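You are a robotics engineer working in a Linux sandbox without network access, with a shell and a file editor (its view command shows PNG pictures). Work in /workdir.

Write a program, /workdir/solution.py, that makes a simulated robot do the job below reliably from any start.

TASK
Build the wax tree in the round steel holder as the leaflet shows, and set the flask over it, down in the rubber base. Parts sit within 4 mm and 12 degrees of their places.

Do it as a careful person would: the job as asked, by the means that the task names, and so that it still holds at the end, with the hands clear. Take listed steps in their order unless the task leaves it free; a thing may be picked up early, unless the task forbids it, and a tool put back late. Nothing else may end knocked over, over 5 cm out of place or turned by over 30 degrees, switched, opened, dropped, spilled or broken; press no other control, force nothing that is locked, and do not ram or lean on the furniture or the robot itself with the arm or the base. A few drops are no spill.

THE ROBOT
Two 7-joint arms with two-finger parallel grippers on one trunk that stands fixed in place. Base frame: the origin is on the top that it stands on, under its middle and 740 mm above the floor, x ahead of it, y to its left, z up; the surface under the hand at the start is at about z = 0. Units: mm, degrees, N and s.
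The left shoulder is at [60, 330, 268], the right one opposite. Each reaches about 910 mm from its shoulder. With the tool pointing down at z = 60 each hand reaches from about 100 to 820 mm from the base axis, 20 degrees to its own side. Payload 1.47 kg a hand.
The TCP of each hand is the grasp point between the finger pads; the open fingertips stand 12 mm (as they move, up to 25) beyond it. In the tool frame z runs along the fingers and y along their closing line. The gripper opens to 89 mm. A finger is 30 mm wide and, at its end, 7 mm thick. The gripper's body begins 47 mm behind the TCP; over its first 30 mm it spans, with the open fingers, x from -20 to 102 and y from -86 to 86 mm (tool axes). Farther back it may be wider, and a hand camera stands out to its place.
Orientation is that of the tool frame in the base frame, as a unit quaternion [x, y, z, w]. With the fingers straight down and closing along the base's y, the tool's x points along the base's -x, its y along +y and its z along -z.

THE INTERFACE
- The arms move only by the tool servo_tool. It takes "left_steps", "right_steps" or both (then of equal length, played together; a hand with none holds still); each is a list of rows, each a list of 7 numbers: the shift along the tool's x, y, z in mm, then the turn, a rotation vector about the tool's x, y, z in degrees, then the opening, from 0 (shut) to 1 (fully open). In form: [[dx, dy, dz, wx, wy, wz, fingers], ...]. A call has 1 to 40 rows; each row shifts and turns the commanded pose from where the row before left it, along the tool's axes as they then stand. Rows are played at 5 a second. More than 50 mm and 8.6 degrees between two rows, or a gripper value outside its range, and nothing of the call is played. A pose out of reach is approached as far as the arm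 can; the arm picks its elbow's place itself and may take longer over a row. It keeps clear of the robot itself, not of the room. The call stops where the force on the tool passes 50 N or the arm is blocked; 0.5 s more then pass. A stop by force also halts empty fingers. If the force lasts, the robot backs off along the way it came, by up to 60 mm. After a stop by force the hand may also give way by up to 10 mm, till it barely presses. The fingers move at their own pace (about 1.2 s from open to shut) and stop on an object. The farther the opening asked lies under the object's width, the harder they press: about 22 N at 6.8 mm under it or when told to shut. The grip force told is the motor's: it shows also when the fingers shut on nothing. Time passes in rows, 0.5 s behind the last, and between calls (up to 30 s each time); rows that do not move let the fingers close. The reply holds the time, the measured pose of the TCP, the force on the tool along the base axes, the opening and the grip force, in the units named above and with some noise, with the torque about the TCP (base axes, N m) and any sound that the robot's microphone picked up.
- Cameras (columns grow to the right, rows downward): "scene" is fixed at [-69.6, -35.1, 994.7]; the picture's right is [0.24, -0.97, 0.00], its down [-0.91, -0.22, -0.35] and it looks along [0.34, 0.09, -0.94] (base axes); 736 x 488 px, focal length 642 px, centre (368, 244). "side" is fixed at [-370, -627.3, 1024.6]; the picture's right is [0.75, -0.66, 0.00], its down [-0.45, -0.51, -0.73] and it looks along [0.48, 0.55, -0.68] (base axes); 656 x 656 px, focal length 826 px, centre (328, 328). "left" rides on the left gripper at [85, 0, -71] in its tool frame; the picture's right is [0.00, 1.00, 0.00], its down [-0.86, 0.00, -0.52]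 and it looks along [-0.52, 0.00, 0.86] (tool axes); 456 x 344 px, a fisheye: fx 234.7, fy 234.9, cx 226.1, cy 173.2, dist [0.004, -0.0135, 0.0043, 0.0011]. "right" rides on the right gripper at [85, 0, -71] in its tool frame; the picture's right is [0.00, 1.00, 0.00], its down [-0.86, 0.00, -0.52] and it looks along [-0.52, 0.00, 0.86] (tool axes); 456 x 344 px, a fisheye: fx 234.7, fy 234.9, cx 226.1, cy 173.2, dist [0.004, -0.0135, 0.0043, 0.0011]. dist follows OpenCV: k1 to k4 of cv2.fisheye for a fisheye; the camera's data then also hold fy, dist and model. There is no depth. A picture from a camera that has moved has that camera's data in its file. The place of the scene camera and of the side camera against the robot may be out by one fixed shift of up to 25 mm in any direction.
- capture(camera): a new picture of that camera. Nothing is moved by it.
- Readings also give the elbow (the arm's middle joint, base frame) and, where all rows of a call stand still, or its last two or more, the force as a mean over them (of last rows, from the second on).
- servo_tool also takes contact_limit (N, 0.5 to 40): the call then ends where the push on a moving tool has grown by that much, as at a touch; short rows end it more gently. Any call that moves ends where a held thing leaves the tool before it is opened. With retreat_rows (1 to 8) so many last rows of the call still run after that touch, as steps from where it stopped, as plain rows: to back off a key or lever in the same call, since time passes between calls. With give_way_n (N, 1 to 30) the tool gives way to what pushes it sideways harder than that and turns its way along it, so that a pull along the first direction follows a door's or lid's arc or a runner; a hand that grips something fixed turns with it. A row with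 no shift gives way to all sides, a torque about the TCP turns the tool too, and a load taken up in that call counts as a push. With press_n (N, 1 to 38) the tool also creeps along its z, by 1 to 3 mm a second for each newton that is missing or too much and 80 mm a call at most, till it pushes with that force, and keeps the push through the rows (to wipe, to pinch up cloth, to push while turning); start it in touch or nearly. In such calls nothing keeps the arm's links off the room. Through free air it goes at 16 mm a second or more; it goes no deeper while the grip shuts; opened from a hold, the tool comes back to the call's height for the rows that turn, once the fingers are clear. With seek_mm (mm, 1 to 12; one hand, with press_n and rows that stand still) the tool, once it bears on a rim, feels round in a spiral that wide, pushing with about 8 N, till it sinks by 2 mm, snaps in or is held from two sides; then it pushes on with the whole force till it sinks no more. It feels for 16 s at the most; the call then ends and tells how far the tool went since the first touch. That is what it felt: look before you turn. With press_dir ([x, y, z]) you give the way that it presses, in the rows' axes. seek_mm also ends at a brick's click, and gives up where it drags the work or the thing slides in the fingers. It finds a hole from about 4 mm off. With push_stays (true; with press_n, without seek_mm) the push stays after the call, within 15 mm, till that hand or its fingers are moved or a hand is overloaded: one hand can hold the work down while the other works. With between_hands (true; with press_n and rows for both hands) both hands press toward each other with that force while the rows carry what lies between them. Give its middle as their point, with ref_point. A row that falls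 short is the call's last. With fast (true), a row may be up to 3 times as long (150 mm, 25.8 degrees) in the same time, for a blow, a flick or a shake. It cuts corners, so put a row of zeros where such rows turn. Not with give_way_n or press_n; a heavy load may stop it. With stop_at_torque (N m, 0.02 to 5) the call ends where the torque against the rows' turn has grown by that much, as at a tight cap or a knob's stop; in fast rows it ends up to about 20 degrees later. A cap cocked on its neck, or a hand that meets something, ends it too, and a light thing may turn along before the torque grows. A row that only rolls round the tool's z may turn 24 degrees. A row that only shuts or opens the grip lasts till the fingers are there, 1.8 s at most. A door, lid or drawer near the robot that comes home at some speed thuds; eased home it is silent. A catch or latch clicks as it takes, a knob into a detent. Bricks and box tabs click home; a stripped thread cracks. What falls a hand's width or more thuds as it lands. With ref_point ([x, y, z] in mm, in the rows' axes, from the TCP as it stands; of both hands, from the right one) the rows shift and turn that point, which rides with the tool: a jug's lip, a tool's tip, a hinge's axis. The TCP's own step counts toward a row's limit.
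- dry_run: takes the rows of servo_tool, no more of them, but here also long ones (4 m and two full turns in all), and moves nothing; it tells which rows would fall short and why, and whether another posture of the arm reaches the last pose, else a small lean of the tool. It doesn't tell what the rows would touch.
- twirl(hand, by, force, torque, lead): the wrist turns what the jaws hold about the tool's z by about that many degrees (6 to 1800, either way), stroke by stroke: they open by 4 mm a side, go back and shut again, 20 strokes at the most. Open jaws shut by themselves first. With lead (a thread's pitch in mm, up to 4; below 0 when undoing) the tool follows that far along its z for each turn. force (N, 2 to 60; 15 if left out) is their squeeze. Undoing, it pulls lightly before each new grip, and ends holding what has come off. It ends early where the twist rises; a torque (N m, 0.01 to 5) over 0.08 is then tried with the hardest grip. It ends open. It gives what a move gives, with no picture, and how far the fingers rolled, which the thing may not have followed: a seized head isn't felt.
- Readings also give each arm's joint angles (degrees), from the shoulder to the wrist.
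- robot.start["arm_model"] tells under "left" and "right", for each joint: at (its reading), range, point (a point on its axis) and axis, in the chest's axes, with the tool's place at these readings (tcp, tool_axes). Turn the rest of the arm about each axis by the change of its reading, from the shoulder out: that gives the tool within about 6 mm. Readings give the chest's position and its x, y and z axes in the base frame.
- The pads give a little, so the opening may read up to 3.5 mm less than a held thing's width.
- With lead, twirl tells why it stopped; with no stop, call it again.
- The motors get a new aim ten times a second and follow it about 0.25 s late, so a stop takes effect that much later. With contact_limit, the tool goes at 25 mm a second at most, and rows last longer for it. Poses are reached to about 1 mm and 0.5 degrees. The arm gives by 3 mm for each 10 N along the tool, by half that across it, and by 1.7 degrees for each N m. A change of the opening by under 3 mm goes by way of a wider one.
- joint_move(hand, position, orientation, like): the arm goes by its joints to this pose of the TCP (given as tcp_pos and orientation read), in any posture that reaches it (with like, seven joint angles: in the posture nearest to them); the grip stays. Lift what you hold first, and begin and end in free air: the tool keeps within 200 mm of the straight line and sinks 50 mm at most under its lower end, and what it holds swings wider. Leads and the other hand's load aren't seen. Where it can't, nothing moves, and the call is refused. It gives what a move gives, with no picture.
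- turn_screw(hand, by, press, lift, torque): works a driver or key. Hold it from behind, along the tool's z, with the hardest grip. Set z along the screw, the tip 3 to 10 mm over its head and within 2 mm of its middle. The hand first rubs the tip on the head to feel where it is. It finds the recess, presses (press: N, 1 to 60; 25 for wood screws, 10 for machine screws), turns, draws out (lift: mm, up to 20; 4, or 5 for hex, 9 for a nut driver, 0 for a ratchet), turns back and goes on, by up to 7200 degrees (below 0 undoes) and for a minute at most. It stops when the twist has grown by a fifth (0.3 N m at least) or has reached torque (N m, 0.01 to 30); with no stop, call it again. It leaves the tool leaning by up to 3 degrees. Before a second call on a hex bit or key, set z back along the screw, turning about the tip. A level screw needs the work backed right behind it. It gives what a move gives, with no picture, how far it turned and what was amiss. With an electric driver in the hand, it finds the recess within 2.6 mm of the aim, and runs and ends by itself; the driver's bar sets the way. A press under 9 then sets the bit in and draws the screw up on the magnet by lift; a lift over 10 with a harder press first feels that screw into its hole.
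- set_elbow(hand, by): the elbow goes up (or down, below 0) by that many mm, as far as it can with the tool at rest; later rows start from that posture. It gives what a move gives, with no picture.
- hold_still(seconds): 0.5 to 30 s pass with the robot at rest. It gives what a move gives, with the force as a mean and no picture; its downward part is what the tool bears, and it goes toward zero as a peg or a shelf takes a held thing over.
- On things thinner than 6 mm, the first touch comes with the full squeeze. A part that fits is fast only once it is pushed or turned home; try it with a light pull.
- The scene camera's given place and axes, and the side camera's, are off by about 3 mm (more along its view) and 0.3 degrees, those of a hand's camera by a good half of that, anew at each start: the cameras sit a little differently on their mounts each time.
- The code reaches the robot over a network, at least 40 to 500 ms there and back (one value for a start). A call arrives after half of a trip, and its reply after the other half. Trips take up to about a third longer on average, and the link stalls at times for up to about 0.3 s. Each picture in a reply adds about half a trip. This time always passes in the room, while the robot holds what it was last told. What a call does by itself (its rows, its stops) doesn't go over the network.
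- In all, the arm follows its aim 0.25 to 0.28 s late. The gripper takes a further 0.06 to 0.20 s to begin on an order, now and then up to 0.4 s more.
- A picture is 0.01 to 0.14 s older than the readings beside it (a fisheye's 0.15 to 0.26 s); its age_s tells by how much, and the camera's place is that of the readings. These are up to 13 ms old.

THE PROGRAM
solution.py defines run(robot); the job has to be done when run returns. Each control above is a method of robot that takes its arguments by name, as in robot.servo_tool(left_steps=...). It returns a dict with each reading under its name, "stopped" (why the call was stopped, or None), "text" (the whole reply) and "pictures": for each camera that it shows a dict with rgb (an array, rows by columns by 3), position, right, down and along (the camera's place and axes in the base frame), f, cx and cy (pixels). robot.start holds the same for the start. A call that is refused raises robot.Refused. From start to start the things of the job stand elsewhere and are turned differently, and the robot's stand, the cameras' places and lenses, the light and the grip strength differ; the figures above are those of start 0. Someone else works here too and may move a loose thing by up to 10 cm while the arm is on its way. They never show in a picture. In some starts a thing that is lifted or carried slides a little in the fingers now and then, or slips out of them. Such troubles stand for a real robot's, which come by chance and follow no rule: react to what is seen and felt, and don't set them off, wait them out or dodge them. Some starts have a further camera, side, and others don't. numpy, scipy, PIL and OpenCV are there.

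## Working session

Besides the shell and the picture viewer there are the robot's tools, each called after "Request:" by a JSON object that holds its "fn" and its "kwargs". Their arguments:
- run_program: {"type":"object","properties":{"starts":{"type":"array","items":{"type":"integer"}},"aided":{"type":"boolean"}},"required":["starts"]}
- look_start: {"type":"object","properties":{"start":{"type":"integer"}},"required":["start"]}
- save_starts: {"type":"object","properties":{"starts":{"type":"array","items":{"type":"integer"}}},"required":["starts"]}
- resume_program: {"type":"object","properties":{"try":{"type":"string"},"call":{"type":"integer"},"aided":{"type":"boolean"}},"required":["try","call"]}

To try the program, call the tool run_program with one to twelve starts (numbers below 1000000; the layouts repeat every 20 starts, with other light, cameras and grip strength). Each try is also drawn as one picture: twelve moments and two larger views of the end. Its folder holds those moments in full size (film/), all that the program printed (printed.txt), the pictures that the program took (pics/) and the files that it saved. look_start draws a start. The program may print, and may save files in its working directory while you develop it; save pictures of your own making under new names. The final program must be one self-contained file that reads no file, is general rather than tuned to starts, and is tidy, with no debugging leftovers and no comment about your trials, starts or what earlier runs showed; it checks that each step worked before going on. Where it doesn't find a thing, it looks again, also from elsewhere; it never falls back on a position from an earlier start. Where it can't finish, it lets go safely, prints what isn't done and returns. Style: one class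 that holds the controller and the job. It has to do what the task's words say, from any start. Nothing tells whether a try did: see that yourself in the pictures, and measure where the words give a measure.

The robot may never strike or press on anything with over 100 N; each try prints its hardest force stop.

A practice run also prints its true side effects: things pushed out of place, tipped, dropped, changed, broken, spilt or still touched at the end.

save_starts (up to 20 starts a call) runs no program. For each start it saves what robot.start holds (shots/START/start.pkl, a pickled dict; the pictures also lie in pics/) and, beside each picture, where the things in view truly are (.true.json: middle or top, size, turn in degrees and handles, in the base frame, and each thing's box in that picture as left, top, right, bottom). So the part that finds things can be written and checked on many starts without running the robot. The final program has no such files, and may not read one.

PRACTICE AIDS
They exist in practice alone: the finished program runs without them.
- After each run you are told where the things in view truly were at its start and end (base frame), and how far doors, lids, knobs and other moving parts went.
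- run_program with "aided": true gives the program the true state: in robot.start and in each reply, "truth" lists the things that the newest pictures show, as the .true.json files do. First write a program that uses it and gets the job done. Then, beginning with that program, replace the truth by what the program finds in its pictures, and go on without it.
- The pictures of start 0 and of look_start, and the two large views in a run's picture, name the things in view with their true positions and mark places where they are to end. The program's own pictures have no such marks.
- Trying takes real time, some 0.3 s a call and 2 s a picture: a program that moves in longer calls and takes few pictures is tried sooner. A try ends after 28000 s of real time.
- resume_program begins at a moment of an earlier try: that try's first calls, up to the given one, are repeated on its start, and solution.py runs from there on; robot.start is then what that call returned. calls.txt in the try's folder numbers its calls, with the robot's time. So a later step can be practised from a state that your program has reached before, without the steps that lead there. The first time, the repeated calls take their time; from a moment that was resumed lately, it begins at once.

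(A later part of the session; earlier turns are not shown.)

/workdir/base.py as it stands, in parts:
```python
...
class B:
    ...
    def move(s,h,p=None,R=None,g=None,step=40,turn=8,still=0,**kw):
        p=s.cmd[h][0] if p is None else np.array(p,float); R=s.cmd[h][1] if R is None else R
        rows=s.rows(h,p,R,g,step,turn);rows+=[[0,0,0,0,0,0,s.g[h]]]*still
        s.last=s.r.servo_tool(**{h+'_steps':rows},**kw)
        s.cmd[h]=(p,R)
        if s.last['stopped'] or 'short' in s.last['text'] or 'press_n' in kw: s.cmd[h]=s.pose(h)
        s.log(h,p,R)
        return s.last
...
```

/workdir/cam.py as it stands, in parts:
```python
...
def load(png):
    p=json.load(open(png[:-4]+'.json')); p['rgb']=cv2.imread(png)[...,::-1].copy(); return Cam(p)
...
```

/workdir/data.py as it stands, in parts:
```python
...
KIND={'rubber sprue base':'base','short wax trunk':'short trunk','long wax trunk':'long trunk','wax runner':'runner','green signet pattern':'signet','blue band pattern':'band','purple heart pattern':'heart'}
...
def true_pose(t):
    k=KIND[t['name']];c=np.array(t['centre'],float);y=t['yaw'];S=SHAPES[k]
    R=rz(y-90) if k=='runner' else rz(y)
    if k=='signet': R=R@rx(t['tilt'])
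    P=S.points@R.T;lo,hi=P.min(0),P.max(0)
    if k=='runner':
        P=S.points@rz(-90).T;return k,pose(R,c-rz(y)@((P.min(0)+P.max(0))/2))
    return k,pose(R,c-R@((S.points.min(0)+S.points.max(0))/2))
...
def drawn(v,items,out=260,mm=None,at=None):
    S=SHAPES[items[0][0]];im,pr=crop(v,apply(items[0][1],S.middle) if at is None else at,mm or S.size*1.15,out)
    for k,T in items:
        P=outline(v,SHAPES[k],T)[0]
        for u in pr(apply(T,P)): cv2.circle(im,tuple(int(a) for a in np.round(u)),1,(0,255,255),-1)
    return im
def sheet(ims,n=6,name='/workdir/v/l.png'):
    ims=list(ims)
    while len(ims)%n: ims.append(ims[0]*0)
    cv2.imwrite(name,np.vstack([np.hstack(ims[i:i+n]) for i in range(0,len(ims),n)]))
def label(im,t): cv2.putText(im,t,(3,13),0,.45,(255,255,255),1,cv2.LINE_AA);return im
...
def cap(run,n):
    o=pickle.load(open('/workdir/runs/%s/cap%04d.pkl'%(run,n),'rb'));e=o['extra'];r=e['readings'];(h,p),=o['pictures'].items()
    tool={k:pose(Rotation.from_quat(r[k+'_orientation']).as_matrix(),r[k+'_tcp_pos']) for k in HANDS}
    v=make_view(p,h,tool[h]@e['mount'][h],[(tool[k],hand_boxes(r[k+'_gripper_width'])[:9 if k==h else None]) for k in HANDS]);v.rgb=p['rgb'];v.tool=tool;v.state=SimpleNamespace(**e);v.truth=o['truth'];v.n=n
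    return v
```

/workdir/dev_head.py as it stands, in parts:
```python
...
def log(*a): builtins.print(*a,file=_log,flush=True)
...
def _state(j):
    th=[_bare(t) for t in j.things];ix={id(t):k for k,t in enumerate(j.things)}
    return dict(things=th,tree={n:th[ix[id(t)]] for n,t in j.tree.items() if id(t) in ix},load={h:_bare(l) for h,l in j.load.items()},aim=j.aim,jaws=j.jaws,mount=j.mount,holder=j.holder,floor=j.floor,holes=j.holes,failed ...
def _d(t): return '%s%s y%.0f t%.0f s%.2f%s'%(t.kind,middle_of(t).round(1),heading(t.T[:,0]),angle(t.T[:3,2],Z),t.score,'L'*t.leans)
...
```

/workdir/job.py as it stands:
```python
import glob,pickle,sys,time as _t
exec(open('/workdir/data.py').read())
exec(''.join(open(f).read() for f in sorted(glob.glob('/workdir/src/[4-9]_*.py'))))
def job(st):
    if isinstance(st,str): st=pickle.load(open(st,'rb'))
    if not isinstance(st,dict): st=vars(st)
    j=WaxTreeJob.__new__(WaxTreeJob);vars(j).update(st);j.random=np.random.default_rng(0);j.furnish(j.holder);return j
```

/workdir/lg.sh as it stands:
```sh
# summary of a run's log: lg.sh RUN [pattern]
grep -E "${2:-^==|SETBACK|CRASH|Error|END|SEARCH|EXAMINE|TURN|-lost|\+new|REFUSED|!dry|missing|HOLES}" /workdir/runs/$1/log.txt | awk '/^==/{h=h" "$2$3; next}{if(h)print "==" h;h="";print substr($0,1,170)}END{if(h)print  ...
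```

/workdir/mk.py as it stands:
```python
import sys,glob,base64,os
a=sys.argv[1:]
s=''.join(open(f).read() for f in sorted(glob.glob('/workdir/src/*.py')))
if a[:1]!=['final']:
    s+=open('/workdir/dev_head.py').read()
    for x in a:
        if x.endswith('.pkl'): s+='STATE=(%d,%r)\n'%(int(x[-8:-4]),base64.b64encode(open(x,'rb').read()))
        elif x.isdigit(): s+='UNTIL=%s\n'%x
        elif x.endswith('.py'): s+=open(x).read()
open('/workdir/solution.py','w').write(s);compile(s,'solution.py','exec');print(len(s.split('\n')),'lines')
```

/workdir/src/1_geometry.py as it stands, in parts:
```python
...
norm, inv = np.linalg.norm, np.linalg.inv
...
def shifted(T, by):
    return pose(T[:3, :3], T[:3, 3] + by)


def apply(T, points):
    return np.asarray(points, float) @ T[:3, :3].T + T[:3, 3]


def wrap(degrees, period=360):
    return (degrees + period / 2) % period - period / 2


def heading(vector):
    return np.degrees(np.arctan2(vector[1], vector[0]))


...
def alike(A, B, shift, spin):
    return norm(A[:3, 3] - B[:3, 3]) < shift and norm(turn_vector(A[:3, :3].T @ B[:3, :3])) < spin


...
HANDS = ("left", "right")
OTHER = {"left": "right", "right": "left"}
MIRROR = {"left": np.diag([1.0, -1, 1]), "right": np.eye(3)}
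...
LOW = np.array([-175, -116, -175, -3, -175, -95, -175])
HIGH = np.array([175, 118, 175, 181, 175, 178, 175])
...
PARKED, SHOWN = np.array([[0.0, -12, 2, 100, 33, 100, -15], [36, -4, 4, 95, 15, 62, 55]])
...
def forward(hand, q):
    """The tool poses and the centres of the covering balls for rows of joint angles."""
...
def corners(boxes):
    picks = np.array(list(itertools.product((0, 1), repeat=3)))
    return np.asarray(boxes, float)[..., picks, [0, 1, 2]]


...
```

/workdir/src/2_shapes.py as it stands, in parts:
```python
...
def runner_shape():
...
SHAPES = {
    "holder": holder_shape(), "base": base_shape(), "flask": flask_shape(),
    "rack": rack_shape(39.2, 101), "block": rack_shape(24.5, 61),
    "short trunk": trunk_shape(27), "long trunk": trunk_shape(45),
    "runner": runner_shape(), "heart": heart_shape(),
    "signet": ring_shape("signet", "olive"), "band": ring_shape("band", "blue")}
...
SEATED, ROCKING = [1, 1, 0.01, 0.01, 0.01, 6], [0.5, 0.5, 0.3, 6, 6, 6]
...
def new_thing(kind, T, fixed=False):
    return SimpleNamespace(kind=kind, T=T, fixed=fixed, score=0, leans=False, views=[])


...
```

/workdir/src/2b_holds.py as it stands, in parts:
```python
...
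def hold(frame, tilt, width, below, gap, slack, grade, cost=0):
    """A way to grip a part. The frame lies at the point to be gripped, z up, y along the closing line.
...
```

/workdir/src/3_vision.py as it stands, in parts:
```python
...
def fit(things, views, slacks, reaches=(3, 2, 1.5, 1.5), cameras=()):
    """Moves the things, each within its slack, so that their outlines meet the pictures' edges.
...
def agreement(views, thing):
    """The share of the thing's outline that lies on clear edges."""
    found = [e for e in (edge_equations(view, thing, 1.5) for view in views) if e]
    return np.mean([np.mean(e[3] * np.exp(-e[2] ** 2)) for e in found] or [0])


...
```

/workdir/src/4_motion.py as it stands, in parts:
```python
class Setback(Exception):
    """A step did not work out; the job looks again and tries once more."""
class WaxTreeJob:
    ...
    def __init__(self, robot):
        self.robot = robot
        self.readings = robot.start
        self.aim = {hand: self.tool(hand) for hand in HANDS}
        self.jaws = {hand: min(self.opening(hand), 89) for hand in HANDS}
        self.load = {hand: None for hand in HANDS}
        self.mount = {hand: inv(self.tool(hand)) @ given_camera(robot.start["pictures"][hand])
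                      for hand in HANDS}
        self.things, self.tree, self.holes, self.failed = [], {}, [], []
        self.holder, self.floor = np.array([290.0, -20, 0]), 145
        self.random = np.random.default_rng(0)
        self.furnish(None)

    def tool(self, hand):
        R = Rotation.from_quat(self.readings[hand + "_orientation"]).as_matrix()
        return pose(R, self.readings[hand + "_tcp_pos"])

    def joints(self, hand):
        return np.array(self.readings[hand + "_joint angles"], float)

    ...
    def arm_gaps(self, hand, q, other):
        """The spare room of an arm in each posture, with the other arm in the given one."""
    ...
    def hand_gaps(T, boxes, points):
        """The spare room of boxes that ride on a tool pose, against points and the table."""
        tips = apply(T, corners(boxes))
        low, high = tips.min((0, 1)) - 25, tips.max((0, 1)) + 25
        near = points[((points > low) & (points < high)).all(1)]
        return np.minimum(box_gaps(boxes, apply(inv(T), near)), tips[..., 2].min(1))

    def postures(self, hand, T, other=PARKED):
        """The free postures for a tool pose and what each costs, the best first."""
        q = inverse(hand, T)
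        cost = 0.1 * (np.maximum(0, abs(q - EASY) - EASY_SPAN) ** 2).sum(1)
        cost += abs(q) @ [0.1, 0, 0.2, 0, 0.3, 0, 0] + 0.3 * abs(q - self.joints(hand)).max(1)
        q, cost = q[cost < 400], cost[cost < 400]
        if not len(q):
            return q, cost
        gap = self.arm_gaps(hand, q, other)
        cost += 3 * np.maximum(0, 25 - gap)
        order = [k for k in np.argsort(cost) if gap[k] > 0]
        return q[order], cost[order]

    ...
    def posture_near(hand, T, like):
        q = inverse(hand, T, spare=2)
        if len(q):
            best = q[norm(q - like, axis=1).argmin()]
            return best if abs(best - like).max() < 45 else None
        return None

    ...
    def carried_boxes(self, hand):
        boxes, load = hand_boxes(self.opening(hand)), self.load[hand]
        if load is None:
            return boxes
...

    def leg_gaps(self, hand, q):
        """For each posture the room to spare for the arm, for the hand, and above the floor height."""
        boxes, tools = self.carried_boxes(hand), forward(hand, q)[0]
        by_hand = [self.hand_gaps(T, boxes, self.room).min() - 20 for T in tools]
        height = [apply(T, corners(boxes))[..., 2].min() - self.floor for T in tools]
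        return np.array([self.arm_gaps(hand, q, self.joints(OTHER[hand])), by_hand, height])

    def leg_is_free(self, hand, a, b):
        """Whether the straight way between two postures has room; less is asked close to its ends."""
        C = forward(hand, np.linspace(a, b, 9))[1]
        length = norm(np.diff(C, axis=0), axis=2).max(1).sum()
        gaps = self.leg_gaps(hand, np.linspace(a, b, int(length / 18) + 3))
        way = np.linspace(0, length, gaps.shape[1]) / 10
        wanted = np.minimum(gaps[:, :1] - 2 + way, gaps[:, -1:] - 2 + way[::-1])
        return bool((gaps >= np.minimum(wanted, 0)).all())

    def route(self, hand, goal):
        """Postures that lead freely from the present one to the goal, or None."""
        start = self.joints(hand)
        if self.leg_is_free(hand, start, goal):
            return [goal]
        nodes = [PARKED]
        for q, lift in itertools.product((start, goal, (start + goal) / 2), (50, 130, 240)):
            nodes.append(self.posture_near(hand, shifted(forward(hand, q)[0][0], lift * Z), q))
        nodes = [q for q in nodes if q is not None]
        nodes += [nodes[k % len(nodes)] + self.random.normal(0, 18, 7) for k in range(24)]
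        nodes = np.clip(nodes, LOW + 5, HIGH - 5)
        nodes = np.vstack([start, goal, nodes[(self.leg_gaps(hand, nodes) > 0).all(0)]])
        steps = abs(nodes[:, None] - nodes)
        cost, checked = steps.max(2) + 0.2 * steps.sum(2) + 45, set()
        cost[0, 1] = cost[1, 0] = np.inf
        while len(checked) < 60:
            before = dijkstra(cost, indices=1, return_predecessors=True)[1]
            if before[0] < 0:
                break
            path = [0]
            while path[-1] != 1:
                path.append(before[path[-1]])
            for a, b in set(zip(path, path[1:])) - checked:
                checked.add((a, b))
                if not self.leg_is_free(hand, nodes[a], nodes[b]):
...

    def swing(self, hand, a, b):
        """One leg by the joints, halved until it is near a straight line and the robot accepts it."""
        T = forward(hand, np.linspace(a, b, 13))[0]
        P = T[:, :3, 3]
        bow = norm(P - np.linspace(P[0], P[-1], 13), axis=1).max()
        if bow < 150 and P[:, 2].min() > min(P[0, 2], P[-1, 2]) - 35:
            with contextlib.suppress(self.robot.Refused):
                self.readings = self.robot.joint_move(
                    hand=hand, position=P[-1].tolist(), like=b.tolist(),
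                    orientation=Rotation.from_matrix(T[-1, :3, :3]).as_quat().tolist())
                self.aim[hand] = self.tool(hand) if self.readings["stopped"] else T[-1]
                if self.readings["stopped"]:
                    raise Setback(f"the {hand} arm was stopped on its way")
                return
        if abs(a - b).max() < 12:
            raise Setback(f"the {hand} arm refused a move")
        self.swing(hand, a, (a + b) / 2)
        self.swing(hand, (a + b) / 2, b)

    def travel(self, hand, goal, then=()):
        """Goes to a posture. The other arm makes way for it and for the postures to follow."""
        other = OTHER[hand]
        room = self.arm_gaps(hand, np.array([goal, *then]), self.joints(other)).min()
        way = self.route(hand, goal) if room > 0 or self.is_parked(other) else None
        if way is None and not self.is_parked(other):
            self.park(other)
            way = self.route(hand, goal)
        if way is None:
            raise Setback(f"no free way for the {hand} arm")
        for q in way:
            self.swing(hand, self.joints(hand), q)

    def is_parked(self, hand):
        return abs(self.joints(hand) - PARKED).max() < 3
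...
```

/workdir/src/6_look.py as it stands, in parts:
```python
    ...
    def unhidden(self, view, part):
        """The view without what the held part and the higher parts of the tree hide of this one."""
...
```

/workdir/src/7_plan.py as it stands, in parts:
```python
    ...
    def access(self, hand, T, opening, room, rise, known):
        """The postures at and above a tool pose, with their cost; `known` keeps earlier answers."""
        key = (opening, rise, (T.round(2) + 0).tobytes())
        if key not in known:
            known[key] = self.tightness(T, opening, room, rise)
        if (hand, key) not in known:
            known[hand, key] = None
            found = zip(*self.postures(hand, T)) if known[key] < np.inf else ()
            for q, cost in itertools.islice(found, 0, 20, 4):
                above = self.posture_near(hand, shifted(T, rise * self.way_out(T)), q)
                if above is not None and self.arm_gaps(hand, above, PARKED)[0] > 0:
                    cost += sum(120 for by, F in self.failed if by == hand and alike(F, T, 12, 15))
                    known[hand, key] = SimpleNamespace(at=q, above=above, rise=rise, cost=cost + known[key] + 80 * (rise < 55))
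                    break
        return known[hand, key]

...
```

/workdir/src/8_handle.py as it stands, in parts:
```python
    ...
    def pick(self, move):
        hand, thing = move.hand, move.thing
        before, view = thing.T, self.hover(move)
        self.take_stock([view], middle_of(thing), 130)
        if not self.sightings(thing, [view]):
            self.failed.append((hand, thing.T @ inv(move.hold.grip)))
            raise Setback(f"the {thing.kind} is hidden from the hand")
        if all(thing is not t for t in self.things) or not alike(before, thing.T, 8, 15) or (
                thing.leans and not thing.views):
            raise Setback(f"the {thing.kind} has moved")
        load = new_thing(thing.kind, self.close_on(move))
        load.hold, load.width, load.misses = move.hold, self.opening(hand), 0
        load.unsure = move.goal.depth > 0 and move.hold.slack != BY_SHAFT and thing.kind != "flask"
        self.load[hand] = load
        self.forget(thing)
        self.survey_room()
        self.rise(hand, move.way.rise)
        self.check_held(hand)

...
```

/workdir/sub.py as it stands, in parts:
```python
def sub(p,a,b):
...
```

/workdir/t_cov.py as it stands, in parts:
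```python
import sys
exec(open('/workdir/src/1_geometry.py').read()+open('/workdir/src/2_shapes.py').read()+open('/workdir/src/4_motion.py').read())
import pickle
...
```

```bash
cd /workdir; cat > ed.py <<'EOF'
from sub import sub
s=open('src/4_motion.py').read();i=s.index('    def leg_gaps(');k=s.index('    def swing(')
s=s[:i]+'''    def leg_gaps(self, hand, q):
        """In turn, for each posture: the spare room above the floor height, for the arm, for the hand."""
        boxes, tools = self.carried_boxes(hand), forward(hand, q)[0]
        yield (tools[:, 2, :3] @ corners(boxes).reshape(-1, 3).T).min(1) + tools[:, 2, 3] - self.floor
        yield self.arm_gaps(hand, q, self.joints(OTHER[hand]))
        yield np.array([self.hand_gaps(T, boxes, self.room).min() - 20 for T in tools])

    def leg_is_free(self, hand, a, b):
        """Whether the straight way between two postures has room; less is asked close to its ends."""
        C = forward(hand, np.linspace(a, b, 9))[1]
        length = norm(np.diff(C, axis=0), axis=2).max(1).sum()
        way = np.linspace(0, length / 10, int(length / 18) + 3) - 2
        return all((gaps >= np.minimum(0, np.minimum(gaps[0] + way, gaps[-1] + way[::-1]))).all()
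                   for gaps in self.leg_gaps(hand, np.linspace(a, b, len(way))))

    def connect(self, hand, nodes):
        """The shortest free way from the first to the second posture, by way of the others, or None."""
        steps = abs(nodes[:, None] - nodes)
        cost, checked = steps.max(2) + 0.2 * steps.sum(2) + 45, set()
        while len(checked) < 90:
            before = dijkstra(cost, indices=1, return_predecessors=True)[1]
            if before[0] < 0:
                break
            path = [0]
            while path[-1] != 1:
                path.append(before[path[-1]])
            for a, b in set(zip(path, path[1:])) - checked:
                checked.add((a, b))
                if not self.leg_is_free(hand, nodes[a], nodes[b]):
                    cost[a, b] = cost[b, a] = np.inf
                    break
            else:
                return list(nodes[path[1:]])
        return None

    def route(self, hand, goal):
        """Postures that lead freely from the present one to the goal, or None."""
        start = self.joints(hand)
        if self.leg_is_free(hand, start, goal):
            return [goal]
        seeds = [start, goal, PARKED, *self.trail[hand][-4:]]
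        for q in (start, goal, (start + goal) / 2):
            for lift in (45, 60, 70, 80):
                q = self.posture_near(hand, shifted(forward(hand, q)[0][0], lift * Z), q)
                if q is None:
                    break
                seeds.append(q)
        gaps = np.array(list(self.leg_gaps(hand, np.array(seeds))))
        seeds = np.array(seeds)[(gaps.T > np.minimum(0, gaps[:, :2].min(1) - 2)).all(1)]
        for count, spread in ((0, 0), (24, 12), (30, 22), (30, 35), (40, 18), (40, 28)):
            nodes = np.resize(seeds, (count + 1, 7)) + self.random.normal(0, spread, (count + 1, 7))
            nodes = np.clip(nodes, LOW + 5, HIGH - 5)
            way = self.connect(hand, np.vstack([seeds, nodes[np.min(list(self.leg_gaps(hand, nodes)), 0) > 0]]))
            if way:
                return way
        return None

    def follow_route(self, hand, way):
        for q in way:
            self.trail[hand].append(self.joints(hand))
            self.swing(hand, self.joints(hand), q)

'''+s[k:]
s=s.replace('''            raise Setback(f"no free way for the {hand} arm")
        for q in way:
            self.swing(hand, self.joints(hand), q)
''','''            self.failed.append((hand, forward(hand, [goal, *then][-1])[0][0]))
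            raise Setback(f"no free way for the {hand} arm")
        self.follow_route(hand, way)
''').replace('''            for q in way:
                self.swing(hand, self.joints(hand), q)

    # ---''','''            self.follow_route(hand, way)

    # ---''').replace('''        self.load = {hand: None for hand in HANDS}
''','''        self.load, self.trail = {hand: None for hand in HANDS}, {hand: [] for hand in HANDS}
''')
open('src/4_motion.py','w').write(s)
sub('4_motion.py','''        cost += 3 * np.maximum(0, 25 - gap)
''','''        cost += 3 * np.maximum(0, 25 - gap) + 0.3 * max(0, -MIRROR[hand][1, 1] * -T[1, 3] - 120)
'''.replace('-MIRROR[hand][1, 1] * -T[1, 3]','MIRROR[hand][1, 1] * T[1, 3]'))
sub('7_plan.py','''                if above is not None and self.arm_gaps(hand, above, PARKED)[0] > 0:
                    cost += sum(120 for by, F in self.failed if by == hand and alike(F, T, 12, 15))
''','''                gap = 0 if above is None else self.arm_gaps(hand, above, PARKED)[0]
                if gap > 0:
                    cost += 2 * max(0, 20 - gap) + sum(30 * alike(F, T, 30, 181) + 100 * alike(F, T, 12, 15)
                                                       for by, F in self.failed if by == hand)
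''')
sub('8_handle.py','''            self.failed.append((hand, thing.T @ inv(move.hold.grip)))
            raise Setback(f"the {thing.kind} is hidden''','''            self.failed.append((hand, thing.T @ inv(move.hold.grip)))
            raise Setback(f"the {thing.kind} is hidden''')
EOF
python ed.py; sed -i "s/j.random=np.random.default_rng(0);j.furnish/j.random=np.random.default_rng(0);j.trail={h:[] for h in HANDS};j.furnish/" job.py
cat > t20.py <<'EOF'
exec(open('job.py').read())
for f,h,goal in (('runs/016_start7/state0075.pkl','right',PARKED),('runs/016_start7/state0108.pkl','left',np.array([57.,58,0,51,0,70,-122])),('runs/016_start14/state0317.pkl','left',SHOWN)):
    j=job(f);r=[]
    for k in range(5): t0=_t.time();w=j.route(h,goal);r.append((w and len(w),round(_t.time()-t0,1)))
    print(r)
EOF
OMP_NUM_THREADS=1 python t20.py;  (OMP_NUM_THREADS=1 python t7.py 0 2 4 6 8 10 12 14 16 18 > v/a.txt 2>&1 &  OMP_NUM_THREADS=1 python t7.py 1 3 5 7 9 11 13 15 17 19 > v/b.txt 2>&1; wait); cat v/a.txt v/b.txt | grep -E "MISS|EXTRA|FALSE|signet|Error" | cut -c1-220
```

```text
[(2, 1.8), (2, 2.0), (2, 6.2), (3, 1.5), (2, 1.2)]
[(None, 4.0), (None, 4.5), (None, 3.7), (None, 5.3), (None, 3.8)]
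[(3, 0.8), (3, 0.6), (3, 1.1), (3, 0.8), (3, 0.9)]
8 7.4s MISS signet [280. 373.   4.] | flask [  7. 211.   0.] y5 s0.74 | rack [280. 237.   0.] y-0 s0.87 | EXTRA signet [274. 385.   2.] y70 s0.94
16 10.0s signet d4.5 a10 y10 s0.86 | flask [369. 243.  -0.] y-2 s0.83 | rack [234. 134.   0.] y1 s0.89
18 11.9s signet d6.5 a137 y39 s0.74 | flask [445. 284.  -0.] y1 s0.84 | rack [157.  90.   0.] y168 s0.88
7 8.6s signet d1.6 a0 y0 s0.66 | flask [479. 405.  -0.] y1 s0.78 | rack [279. 176.  -0.] y175 s0.87
13 12.1s signet d6.7 a6 y5 s0.85L | flask [475. 386.  -0.] y0 s0.79 | rack [224. 219.   0.] y-1 s0.88
19 9.6s signet d5.2 a4 y0 s0.91L | signet d7.4 a3 y3 s0.78L | flask [360. 398.  -0.] y3 s0.79 | rack [203. 249.   0.] y-2 s0.89
```

```bash
cd /workdir; sed -i "s/floor=j.floor,holes=j.holes,/floor=j.floor,holes=j.holes,trail={h:t[-4:] for h,t in j.trail.items()},/" dev_head.py; python mk.py
```

```text
1872 lines
```

Request:
{"fn": "run_program", "kwargs": {"starts": [14,1], "aided": true}}

```text
start 14: the program ran to its end; ended at 1635 s after 1038 calls; force stops 0; side effects: none; picture: runs/017_start14/film.png
truly, at the start (base frame, mm): rubber sprue base middle [492.0, -322.0, 10.0], turned 8.0 degrees; short wax trunk middle [127.0, -74.0, 14.0], turned -51.0 degrees; wax runner middle [442.0, -164.0, 9.0], turned 82.0 degrees; green signet pattern middle [210.0, 43.0, 4.0], turned 4.0 degrees; green signet pattern middle [251.0, 7.0, 4.0], turned 133.0 degrees; green signet pattern middle [172.0, -175.0, 4.0], turned 21.0 degrees; green signet pattern middle [459.0, 43.0, 4.0], turned 60.0 degrees; green signet pattern middle [502.0, -104.0, 4.0], turned -109.0 degrees; long wax trunk middle [448.0, 183.0, 23.0], turned -72.0 degrees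; wax runner middle [262.0, -254.0, 9.0], turned -170.0 degrees; blue band pattern middle [299.0, 265.0, 25.0], turned 8.0 degrees; blue band pattern middle [305.0, 225.0, 25.0], turned 8.0 degrees; blue band pattern middle [310.0, 186.0, 25.0], turned 8.0 degrees; blue band pattern middle [316.0, 146.0, 25.0], turned 8.0 degrees; blue band pattern middle [322.0, 107.0, 25.0], turned 8.0 degrees; purple heart pattern middle [172.0, 92.0, 18.0], turned 25.0 degrees
truly, at the end (base frame, mm): rubber sprue base middle [337.0, -71.0, 14.0], turned 9.0 degrees; short wax trunk middle [337.0, -71.0, 26.0], turned -47.0 degrees; wax runner middle [336.0, -68.0, 41.0], turned -162.0 degrees; green signet pattern middle [362.0, -89.0, 55.0], turned -37.0 degrees; green signet pattern middle [361.0, -53.0, 55.0], turned 37.0 degrees; green signet pattern middle [326.0, -44.0, 55.0], turned 113.0 degrees; green signet pattern middle [328.0, -100.0, 55.0], turned -107.0 degrees; long wax trunk middle [337.0, -71.0, 65.0], turned 63.0 degrees; wax runner middle [339.0, -70.0, 89.0], turned 127.0 degrees; blue band pattern middle [328.0, -99.0, 102.0], turned -107.0 degrees; blue band pattern middle [326.0, -42.0, 102.0], turned 108.0 degrees; blue band pattern middle [361.0, -87.0, 102.0], turned 143.0 degrees; blue band pattern middle [308.0, -72.0, 102.0], turned 179.0 degrees; blue band pattern middle [360.0, -54.0, 102.0], turned 36.0 degrees; purple heart pattern middle [337.0, -71.0, 108.0], turned 91.0 degrees; perforated steel flask middle [336.0, -71.0, 74.0], turned 70.0 degrees

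start 1: the program ran to its end; ended at 1799 s after 961 calls; force stops 0; side effects: none; picture: runs/017_start1/film.png
truly, at the start (base frame, mm): rubber sprue base middle [326.0, -284.0, 10.0], turned -69.0 degrees; short wax trunk middle [239.0, 10.0, 14.0], turned -5.0 degrees; wax runner middle [144.0, -160.0, 9.0], turned -134.0 degrees; green signet pattern middle [368.0, 243.0, 4.0], turned 104.0 degrees; green signet pattern middle [473.0, 197.0, 4.0], turned -148.0 degrees; green signet pattern middle [157.0, 126.0, 4.0], turned 162.0 degrees; green signet pattern middle [447.0, 74.0, 4.0], turned 40.0 degrees; green signet pattern middle [398.0, -142.0, 4.0], turned -26.0 degrees; long wax trunk middle [356.0, -78.0, 27.0], turned -89.0 degrees; wax runner middle [156.0, -23.0, 9.0], turned -105.0 degrees; blue band pattern middle [290.0, 218.0, 25.0], turned -8.0 degrees; blue band pattern middle [284.0, 179.0, 25.0], turned -8.0 degrees; blue band pattern middle [278.0, 139.0, 25.0], turned -8.0 degrees; blue band pattern middle [272.0, 100.0, 25.0], turned -8.0 degrees; blue band pattern middle [266.0, 60.0, 25.0], turned -8.0 degrees; purple heart pattern middle [461.0, -136.0, 18.0], turned 121.0 degrees
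truly, at the end (base frame, mm): rubber sprue base middle [337.0, -70.0, 14.0], turned -71.0 degrees; short wax trunk middle [337.0, -70.0, 26.0], turned 1.0 degrees; wax runner middle [144.0, -160.0, 9.0], turned -134.0 degrees; green signet pattern middle [310.0, -70.0, 55.0], turned -176.0 degrees; green signet pattern middle [363.0, -88.0, 55.0], turned 142.0 degrees; green signet pattern middle [328.0, -43.0, 55.0], turned 111.0 degrees; green signet pattern middle [201.0, -24.0, 4.0], turned -150.0 degrees; green signet pattern middle [361.0, -51.0, 55.0], turned -143.0 degrees; long wax trunk middle [249.0, -180.0, 23.0], turned -79.0 degrees; wax runner middle [340.0, -72.0, 41.0], turned 54.0 degrees; blue band pattern middle [290.0, 219.0, 25.0], turned -9.0 degrees; blue band pattern middle [283.0, 179.0, 25.0], turned -9.0 degrees; blue band pattern middle [277.0, 140.0, 25.0], turned -9.0 degrees; blue band pattern middle [271.0, 100.0, 25.0], turned -9.0 degrees; blue band pattern middle [265.0, 61.0, 25.0], turned -9.0 degrees; purple heart pattern middle [461.0, -136.0, 18.0], turned 121.0 degrees
Stopped: it would not stay in place. Not done: signet 5, long trunk, upper runner, band 1, band 2, band 3, band 4, band 5, heart, flask
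```

View /workdir/runs/017_start14/film.png

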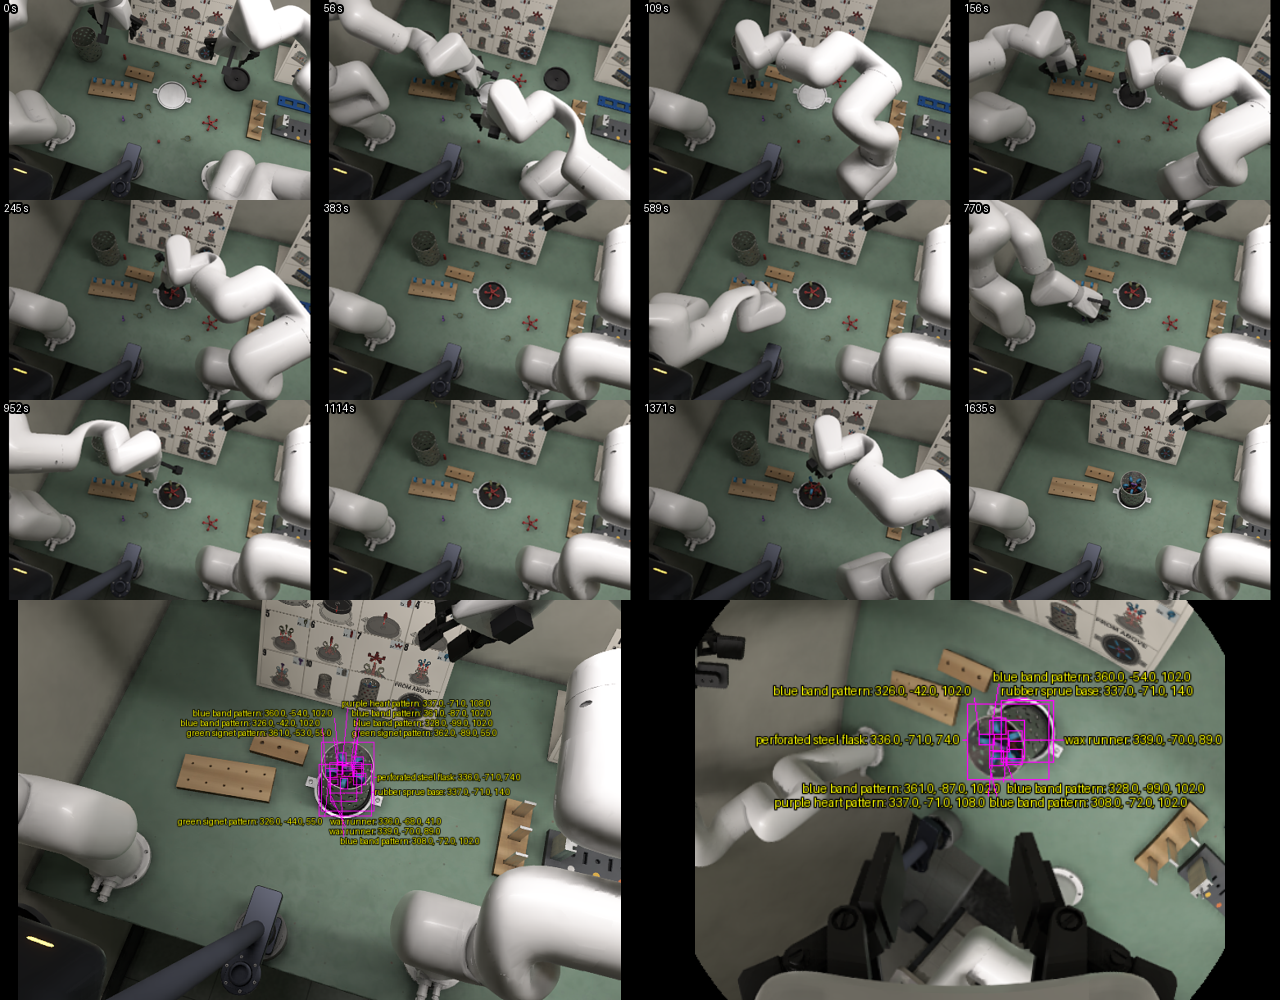

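```bash
cd /workdir; bash lg.sh 017_start14 | uniq | cut -c1-130; echo; bash lg.sh 017_start1 | cut -c1-130 | head -50; grep -h LEAN runs/017_start14/log.txt runs/017_start1/log.txt | awk '{printf "%s ",$3}'; echo; grep -h " slid " runs/017_start14/log.txt runs/017_start1/log.txt | grep -v SETB| awk '{printf "%s ",$2}'
```

```text
HOLES [-19.3 -79.6] [-19.3 -39.8] [-19.8  -0. ] [-19.7  39.5] [-19.7  79.3]
SURVEY missing [] 
== rubberbase shorttrunk lowerrunner signet1
SETBACK #206 signet 1 the signet did not go in
SETBACK #225 signet 1 the signet did not go in
SETBACK #241 signet 1 the signet did not go in
== signet2 signet3
SETBACK #349 signet 3 the signet has slid in the fingers
SETBACK #357 signet 3 the signet has slid in the fingers
SETBACK #365 signet 3 the signet has slid in the fingers
SETBACK #373 signet 3 the signet has slid in the fingers
== signet4
SETBACK #460 signet 4 the left arm was stopped on its way
   !REFUSED joint_move it found no way there; nothing moved
SETBACK #542 signet 4 the signet did not go in
== signet5
SETBACK #602 signet 5 the signet has slid in the fingers
SETBACK #610 signet 5 the signet has slid in the fingers
SETBACK #618 signet 5 the signet has slid in the fingers
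SETBACK #626 signet 5 the signet has slid in the fingers
SETBACK #678 signet 5 the signet did not go in
SETBACK #695 signet 5 the signet did not go in
== longtrunk
   !REFUSED joint_move it found no way there; nothing moved
== upperrunner band1
SETBACK #788 band 1 the band did not go in
== band2 band3
SETBACK #867 band 3 the band did not go in
== band4
SETBACK #910 band 4 the band did not go in
SETBACK #927 band 4 the band did not go in
== band5 heart#978 flask#1006
END 1635s #1035 cpu 124

HOLES [ 19.5 -79.3] [ 19.3 -39.6] [19.5  0.1] [19.6 39.9] [19.4 79.7]
SURVEY missing [] 
== rubberbase shorttrunk lowerrunner signet1
   !REFUSED joint_move it found no way there; nothing moved
== signet2 signet3 signet4
SETBACK #434 signet 4 the signet has slid in the fingers
SETBACK #443 signet 4 the signet has slid in the fingers
SETBACK #452 signet 4 the signet has slid in the fingers
SETBACK #462 signet 4 the signet has slid in the fingers
SETBACK #508 signet 4 the signet did not go in
 -lost #573 signet[231.9 103.6  33.3] y179 t0 s0.60
 +new #632 signet[234.2 101.4  19.6] y-44 t82 s0.82L
EXAMINE #632 signet[234.2 101.4  19.6] y-44 t82 s0.82L
== signet5
SEARCH #678 ['signet']
 +new #700 signet[368.  -29.7  11.9] y75 t81 s0.76L
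EXAMINE #700 signet[368.  -29.7  11.9] y75 t81 s0.76L
SEARCH #709 ['signet']
 +new #723 signet[282.9 186.8  28.2] y-10 t62 s0.59L
EXAMINE #723 signet[282.9 186.8  28.2] y-10 t62 s0.59L
SEARCH #732 ['signet']
 +new #753 signet[366.2 -21.   19. ] y-164 t72 s0.74L
EXAMINE #753 signet[366.2 -21.   19. ] y-164 t72 s0.74L
SEARCH #763 ['signet']
 +new #775 signet[389.5 -62.8  15.8] y-175 t85 s0.61L
EXAMINE #775 signet[389.5 -62.8  15.8] y-175 t85 s0.61L
SEARCH #784 ['signet']
 +new #796 signet[400.2 -54.   28.5] y99 t47 s0.76L
EXAMINE #796 signet[400.2 -54.   28.5] y99 t47 s0.76L
SEARCH #805 ['signet']
 +new #814 signet[233.5 103.2  18.4] y-5 t85 s0.57
END 1799s #960 cpu 393
6.3 11.6 5.5 0.5 0.9 0.7 8.8 0.6 5.6 4.5 3.0 5.3 3.8 0.7 4.7 4.3 8.5 9.8 1.0 1.8 0.6 0.3 1.8 0.3 
0.29 0.09 0.47 0.12 0.28 0.19 0.16 0.25 0.12 0.17 2.16 0.58 0.16 0.25 0.33 2.37 0.19 0.12 0.17 0.12 0.56 0.09 0.96 0.29 0.61 0.73 0.14 0.04 0.11 0.13 0.60 1.87 0.34 0.78 0.68 0.25 0.58 0.23 0.18 0.39 0.69 2.19 4.88 0.18 0.60 
```

```bash
cd /workdir; cat > t16.py <<'EOF'
exec(open('job.py').read())
import re
run=sys.argv[1];ims=[]
L=re.findall(r'LEAN #(\d+) (\S+)',open('runs/%s/log.txt'%run).read())
for n,a in L[:int(sys.argv[2])] if len(sys.argv)>2 else L:
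    v=cap(run,int(n));j=job(v.state);name='upper runner' if 'upper runner' in j.tree else 'lower runner';T=j.tree[name].T
    t=new_thing('runner',T);u=j.unhidden(v,t);fit([t],[u],[ROCKING],(5,4,3,2,1.5))
    tr=[x for x in v.truth if x['name']=='wax runner' and norm(np.array(x['centre'])-T[:3,3]-9*Z)<15]
    im=drawn(u,[('runner',t.T)],mm=48,out=220);ims.append(label(im,'%s %s true %s'%(n,a,tr[0]['tilt'] if tr else '?')))
sheet(ims,6)
EOF
python t16.py 017_start14; sed -n '/INSERT #19[0-9] signet 1/,/SETBACK #206/p' runs/017_start14/log.txt | cut -c1-130; grep -B7 -A1 "SETBACK #460" runs/017_start14/log.txt | cut -c1-260
```

```text
 INSERT #197 signet 1 left yaw 36 lean 0
   #199 capture left
 GAUGE #199 1 signet agree 0.51 dfoot [ 0.3 -0.  -0. ] drot [ 0.1 -0.1  0. ]
 slid 0.28
 REFIT #199 lower runner [0.1 0.3] yaw -179.2 -> -179.3 agree 0.73
   #201 321s servo l [360.4 -54.  101.6] F [-0.3 -0.2 -0.2] w 10.8 L4  
   #202 322s servo l [360.5 -53.6 101.4] F [0.  0.2 0.2] w 10.8 L  
   #203 324s servo l [360.6 -53.4  95.3] F [ 0.6  0.4 -0.3] w 10.8 L  
   #205 capture left
 LEAN #205 6.3
   #206 328s servo l [360.9 -52.7 151.6] F [ 0.4 -0.2  0.1] w 10.8 L  
SETBACK #206 signet 1 the signet did not go in
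   #454 711s joint l [136.6 103.9 224.5] F [-0.3  0.1 -0.6] w 23.3 [ 44   7  -6 130  31 113 -25]  
   #455 714s joint l [454.5 -64.  455.4] F [ 0.7 -0.3  0.6] w 23.3 [37 -4  3 95 15 62 55]  
   #457 capture left
   #458 capture right
 GAUGE #458 2 signet agree 0.69 dfoot [-0.1  0.9 -0.1] drot [-1.6  1.4  1.2]
   #459 726s joint l [423.1 176.3 440. ] F [-0.7  0.3 -0.1] w 23.3 [  1 -12   2 100  33 100 -15]  
   #460 729s joint l [403.7 105.7 338.6] F [ 0.6 -0.9 -0.5] w 23.3 [ 26 -31  -1 136  20  54  20] stopped (left hand): the arm was blocked (forearm on something outside); the commanded pose is now the measured one 
SETBACK #460 signet 4 the left arm was stopped on its way
   #462 740s joint l [489.2  80.7 315.3] F [ 0.5 -0.2  1. ] w 23.3 [-10 -29  38 149 -31   0  30]  
```

View /workdir/v/l.png

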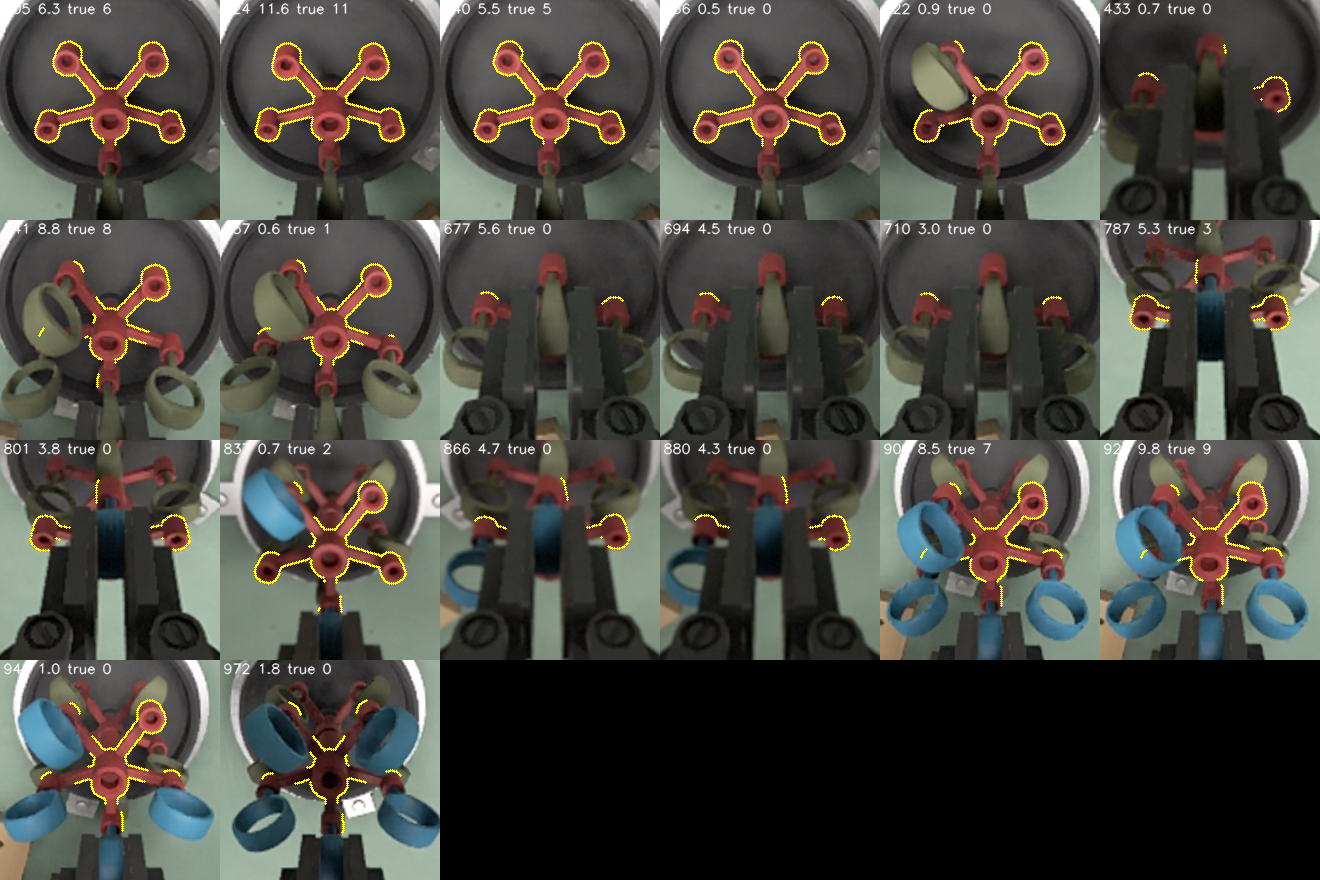

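```bash
cd /workdir; cat > t21.py <<'EOF'
exec(open('job.py').read())
import re
rows=[]
for run in sys.argv[1:]:
  txt=open('runs/%s/log.txt'%run).read()
  for n,a in re.findall(r'LEAN #(\d+) (\S+)',txt):
    v=cap(run,int(n));j=job(v.state);name='upper runner' if 'upper runner' in j.tree else 'lower runner';T=j.tree[name].T
    h=v.hand;L=j.tool(h)@j.load[h].T;k=j.load[h].kind;rad=(L[:3,3]-T[:3,3])*[1,1,0];r=norm(rad);rad/=r;B=np.array([rad,np.cross(Z,rad),Z])
    mid=apply(L,(SHAPES[k].height/2)*Z)
    tr=[x for x in v.truth if KIND.get(x['name'])==k and norm(np.array(x['centre'])-mid)<8]
    ru=[x for x in v.truth if x['name']=='wax runner' and norm(np.array(x['centre'])-T[:3,3]-9*Z)<15]
    d=B@(tr[0]['centre']-mid) if tr else np.full(3,np.nan);dr=B@(true_pose(ru[0])[1][:3,3]-T[:3,3]) if ru and ru[0]['tilt']<2 else np.full(3,np.nan)
    inw=(v.camera[:3,3]-L[:3,3])@rad<0
    print(run[-7:],n,k[:2],h[0],'in ' if inw else 'out','true lean',ru[0]['tilt'] if ru else '?','r %.1f'%r,'tang %.1f'%(29*np.radians(wrap(heading(rad)-heading(T[:,0]),72))),'ringtilt',(B@L[:3,2]*57.3)[:2].round(1),tr[0]['tilt'] if tr else '','dring',d.round(1),'drun',dr.round(1));rows.append([*d,*dr,inw])
rows=np.array(rows);print(np.nanmean(rows[rows[:,6]>0],0),np.nanmean(rows[rows[:,6]==0],0))
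# socket circle
V=[cap('014_start14',n) for n in (148,151)];V2=[cap('014_start1',n) for n in (163,166)]
for R in (28.4,28.7,29,29.3,29.6):
    SOCKET_CIRCLE=R;SHAPES['runner']=runner_shape();o=[]
    for W in (V,V2):
        t=new_thing('runner',W[1].state.tree['lower runner'].T);fit([t],W,[[2,2,2,.01,.01,6]],(3,2,1.5,1.5,1.5));o.append('%.3f z%.1f'%(agreement(W,t),t.T[2,3]))
    print(R,o)
EOF
python t21.py 017_start14 017_start1
```

```text
start14 205 si l in  true lean 6 r 29.1 tang -0.2 ringtilt [0. 0.] 0 dring [-0.8 -0.6  0.5] drun [nan nan nan]
start14 224 si l in  true lean 11 r 28.2 tang -0.0 ringtilt [-0.2  0.1] 0 dring [-0.1 -0.1 -0.1] drun [nan nan nan]
start14 240 si l in  true lean 5 r 28.9 tang -0.5 ringtilt [0.  0.1] 1 dring [-0.  -0.5  0.7] drun [nan nan nan]
start14 256 si l in  true lean 0 r 29.4 tang -0.1 ringtilt [-0.3 -0. ] 0 dring [-0.6 -0.2  0.1] drun [-0.7  0.4 -0.3]
start14 322 si l in  true lean 0 r 29.0 tang 0.2 ringtilt [ 0.  -0.1] 1 dring [ 0.1 -0.1  0.4] drun [ 0.3  0.1 -0.3]
start14 433 si r out true lean 0 r 28.3 tang 0.6 ringtilt [0.2 0. ] 1 dring [ 1.2 -0.2 -0. ] drun [-0.1 -0.2 -0.3]
start14 541 si l in  true lean 8 r 28.5 tang -0.3 ringtilt [-0.1  0.1] 3 dring [ 0.2 -0.4  0.8] drun [nan nan nan]
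start14 557 si l in  true lean 1 r 29.1 tang -0.0 ringtilt [-0.  -0.2] 2 dring [-0.1  0.1  0.2] drun [ 0.3  0.  -0.3]
start14 677 si l out true lean 0 r 29.0 tang 0.7 ringtilt [ 0.  -0.2] 1 dring [ 0.5 -0.7  0.5] drun [ 0.2  0.1 -0.3]
start14 694 si l out true lean 0 r 29.2 tang 0.1 ringtilt [-0.  -0.1] 0 dring [ 0.1 -0.7  0.4] drun [-0.  -0.  -0.3]
start14 710 si l out true lean 0 r 28.2 tang -0.2 ringtilt [-0.1 -0.2] 0 dring [0.5 0.4 0.7] drun [-0.4 -0.3 -0.3]
start14 787 ba l out true lean 3 r 28.7 tang -0.2 ringtilt [-0.   0.3] 1 dring [1.2 0.1 1.3] drun [nan nan nan]
start14 801 ba l out true lean 0 r 28.6 tang -0.4 ringtilt [-0.2 -0. ] 1 dring [0.1 0.1 0.2] drun [ 0.1 -0.3  0.3]
start14 837 ba r in  true lean 2 r 29.2 tang 0.1 ringtilt [-0.   0.1] 1 dring [-0.4  0.4  0.2] drun [nan nan nan]
start14 866 ba r out true lean 0 r 29.8 tang 0.3 ringtilt [-0.2  0.1] 1 dring [ 0.1 -0.2 -0.2] drun [ 0.7 -0.1  0.3]
start14 880 ba r out true lean 0 r 29.2 tang 0.2 ringtilt [ 0.2 -0. ] 0 dring [ 0.9 -0.5 -0.1] drun [0.4 0.1 0.3]
start14 909 ba l in  true lean 7 r 28.8 tang -0.5 ringtilt [-0.2  0.2] 1 dring [-0.7  0.4  0.7] drun [nan nan nan]
start14 926 ba l in  true lean 9 r 28.7 tang 0.2 ringtilt [-0.2 -0.1] 1 dring [-0.4 -0.2  0.7] drun [nan nan nan]
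start14 944 ba l in  true lean 0 r 29.3 tang -0.0 ringtilt [0.1 0.1] 1 dring [-0.4  0.7  1. ] drun [0.5 0.2 0.3]
start14 972 ba l in  true lean 0 r 29.5 tang -0.2 ringtilt [-0.3  0. ] 0 dring [-0.5  0.5  0.3] drun [-0.6 -0.4  0.3]
_start1 234 si r out true lean 0 r 29.4 tang -1.3 ringtilt [-0.3 -0. ] 1 dring [-0.5  0.   0.1] drun [-0.2 -0.3 -0.3]
_start1 298 si r in  true lean 0 r 29.3 tang -0.3 ringtilt [ 0.1 -0.2] 1 dring [-0.1 -0.3  0. ] drun [ 0.4 -0.3 -0.3]
_start1 355 si l out true lean 1 r 28.4 tang -0.4 ringtilt [-0.1  0.1] 4 dring [0.5 0.9 0.3] drun [ 0.5  0.4 -0.3]
_start1 672 si l in  true lean 1 r 29.0 tang 0.4 ringtilt [-0.1 -0.1] 1 dring [-0.4  0.1  1.6] drun [-0.5 -0.1 -0.3]
[-0.31 -0.01  0.5  -0.04 -0.   -0.14  1.  ] [ 0.46 -0.06  0.31  0.13 -0.07 -0.11  0.  ]
28.4 ['0.624 z33.1', '0.716 z33.5']
28.7 ['0.658 z33.0', '0.745 z33.2']
29 ['0.663 z32.9', '0.746 z32.8']
29.3 ['0.630 z32.8', '0.710 z32.4']
29.6 ['0.576 z32.7', '0.652 z32.0']
```

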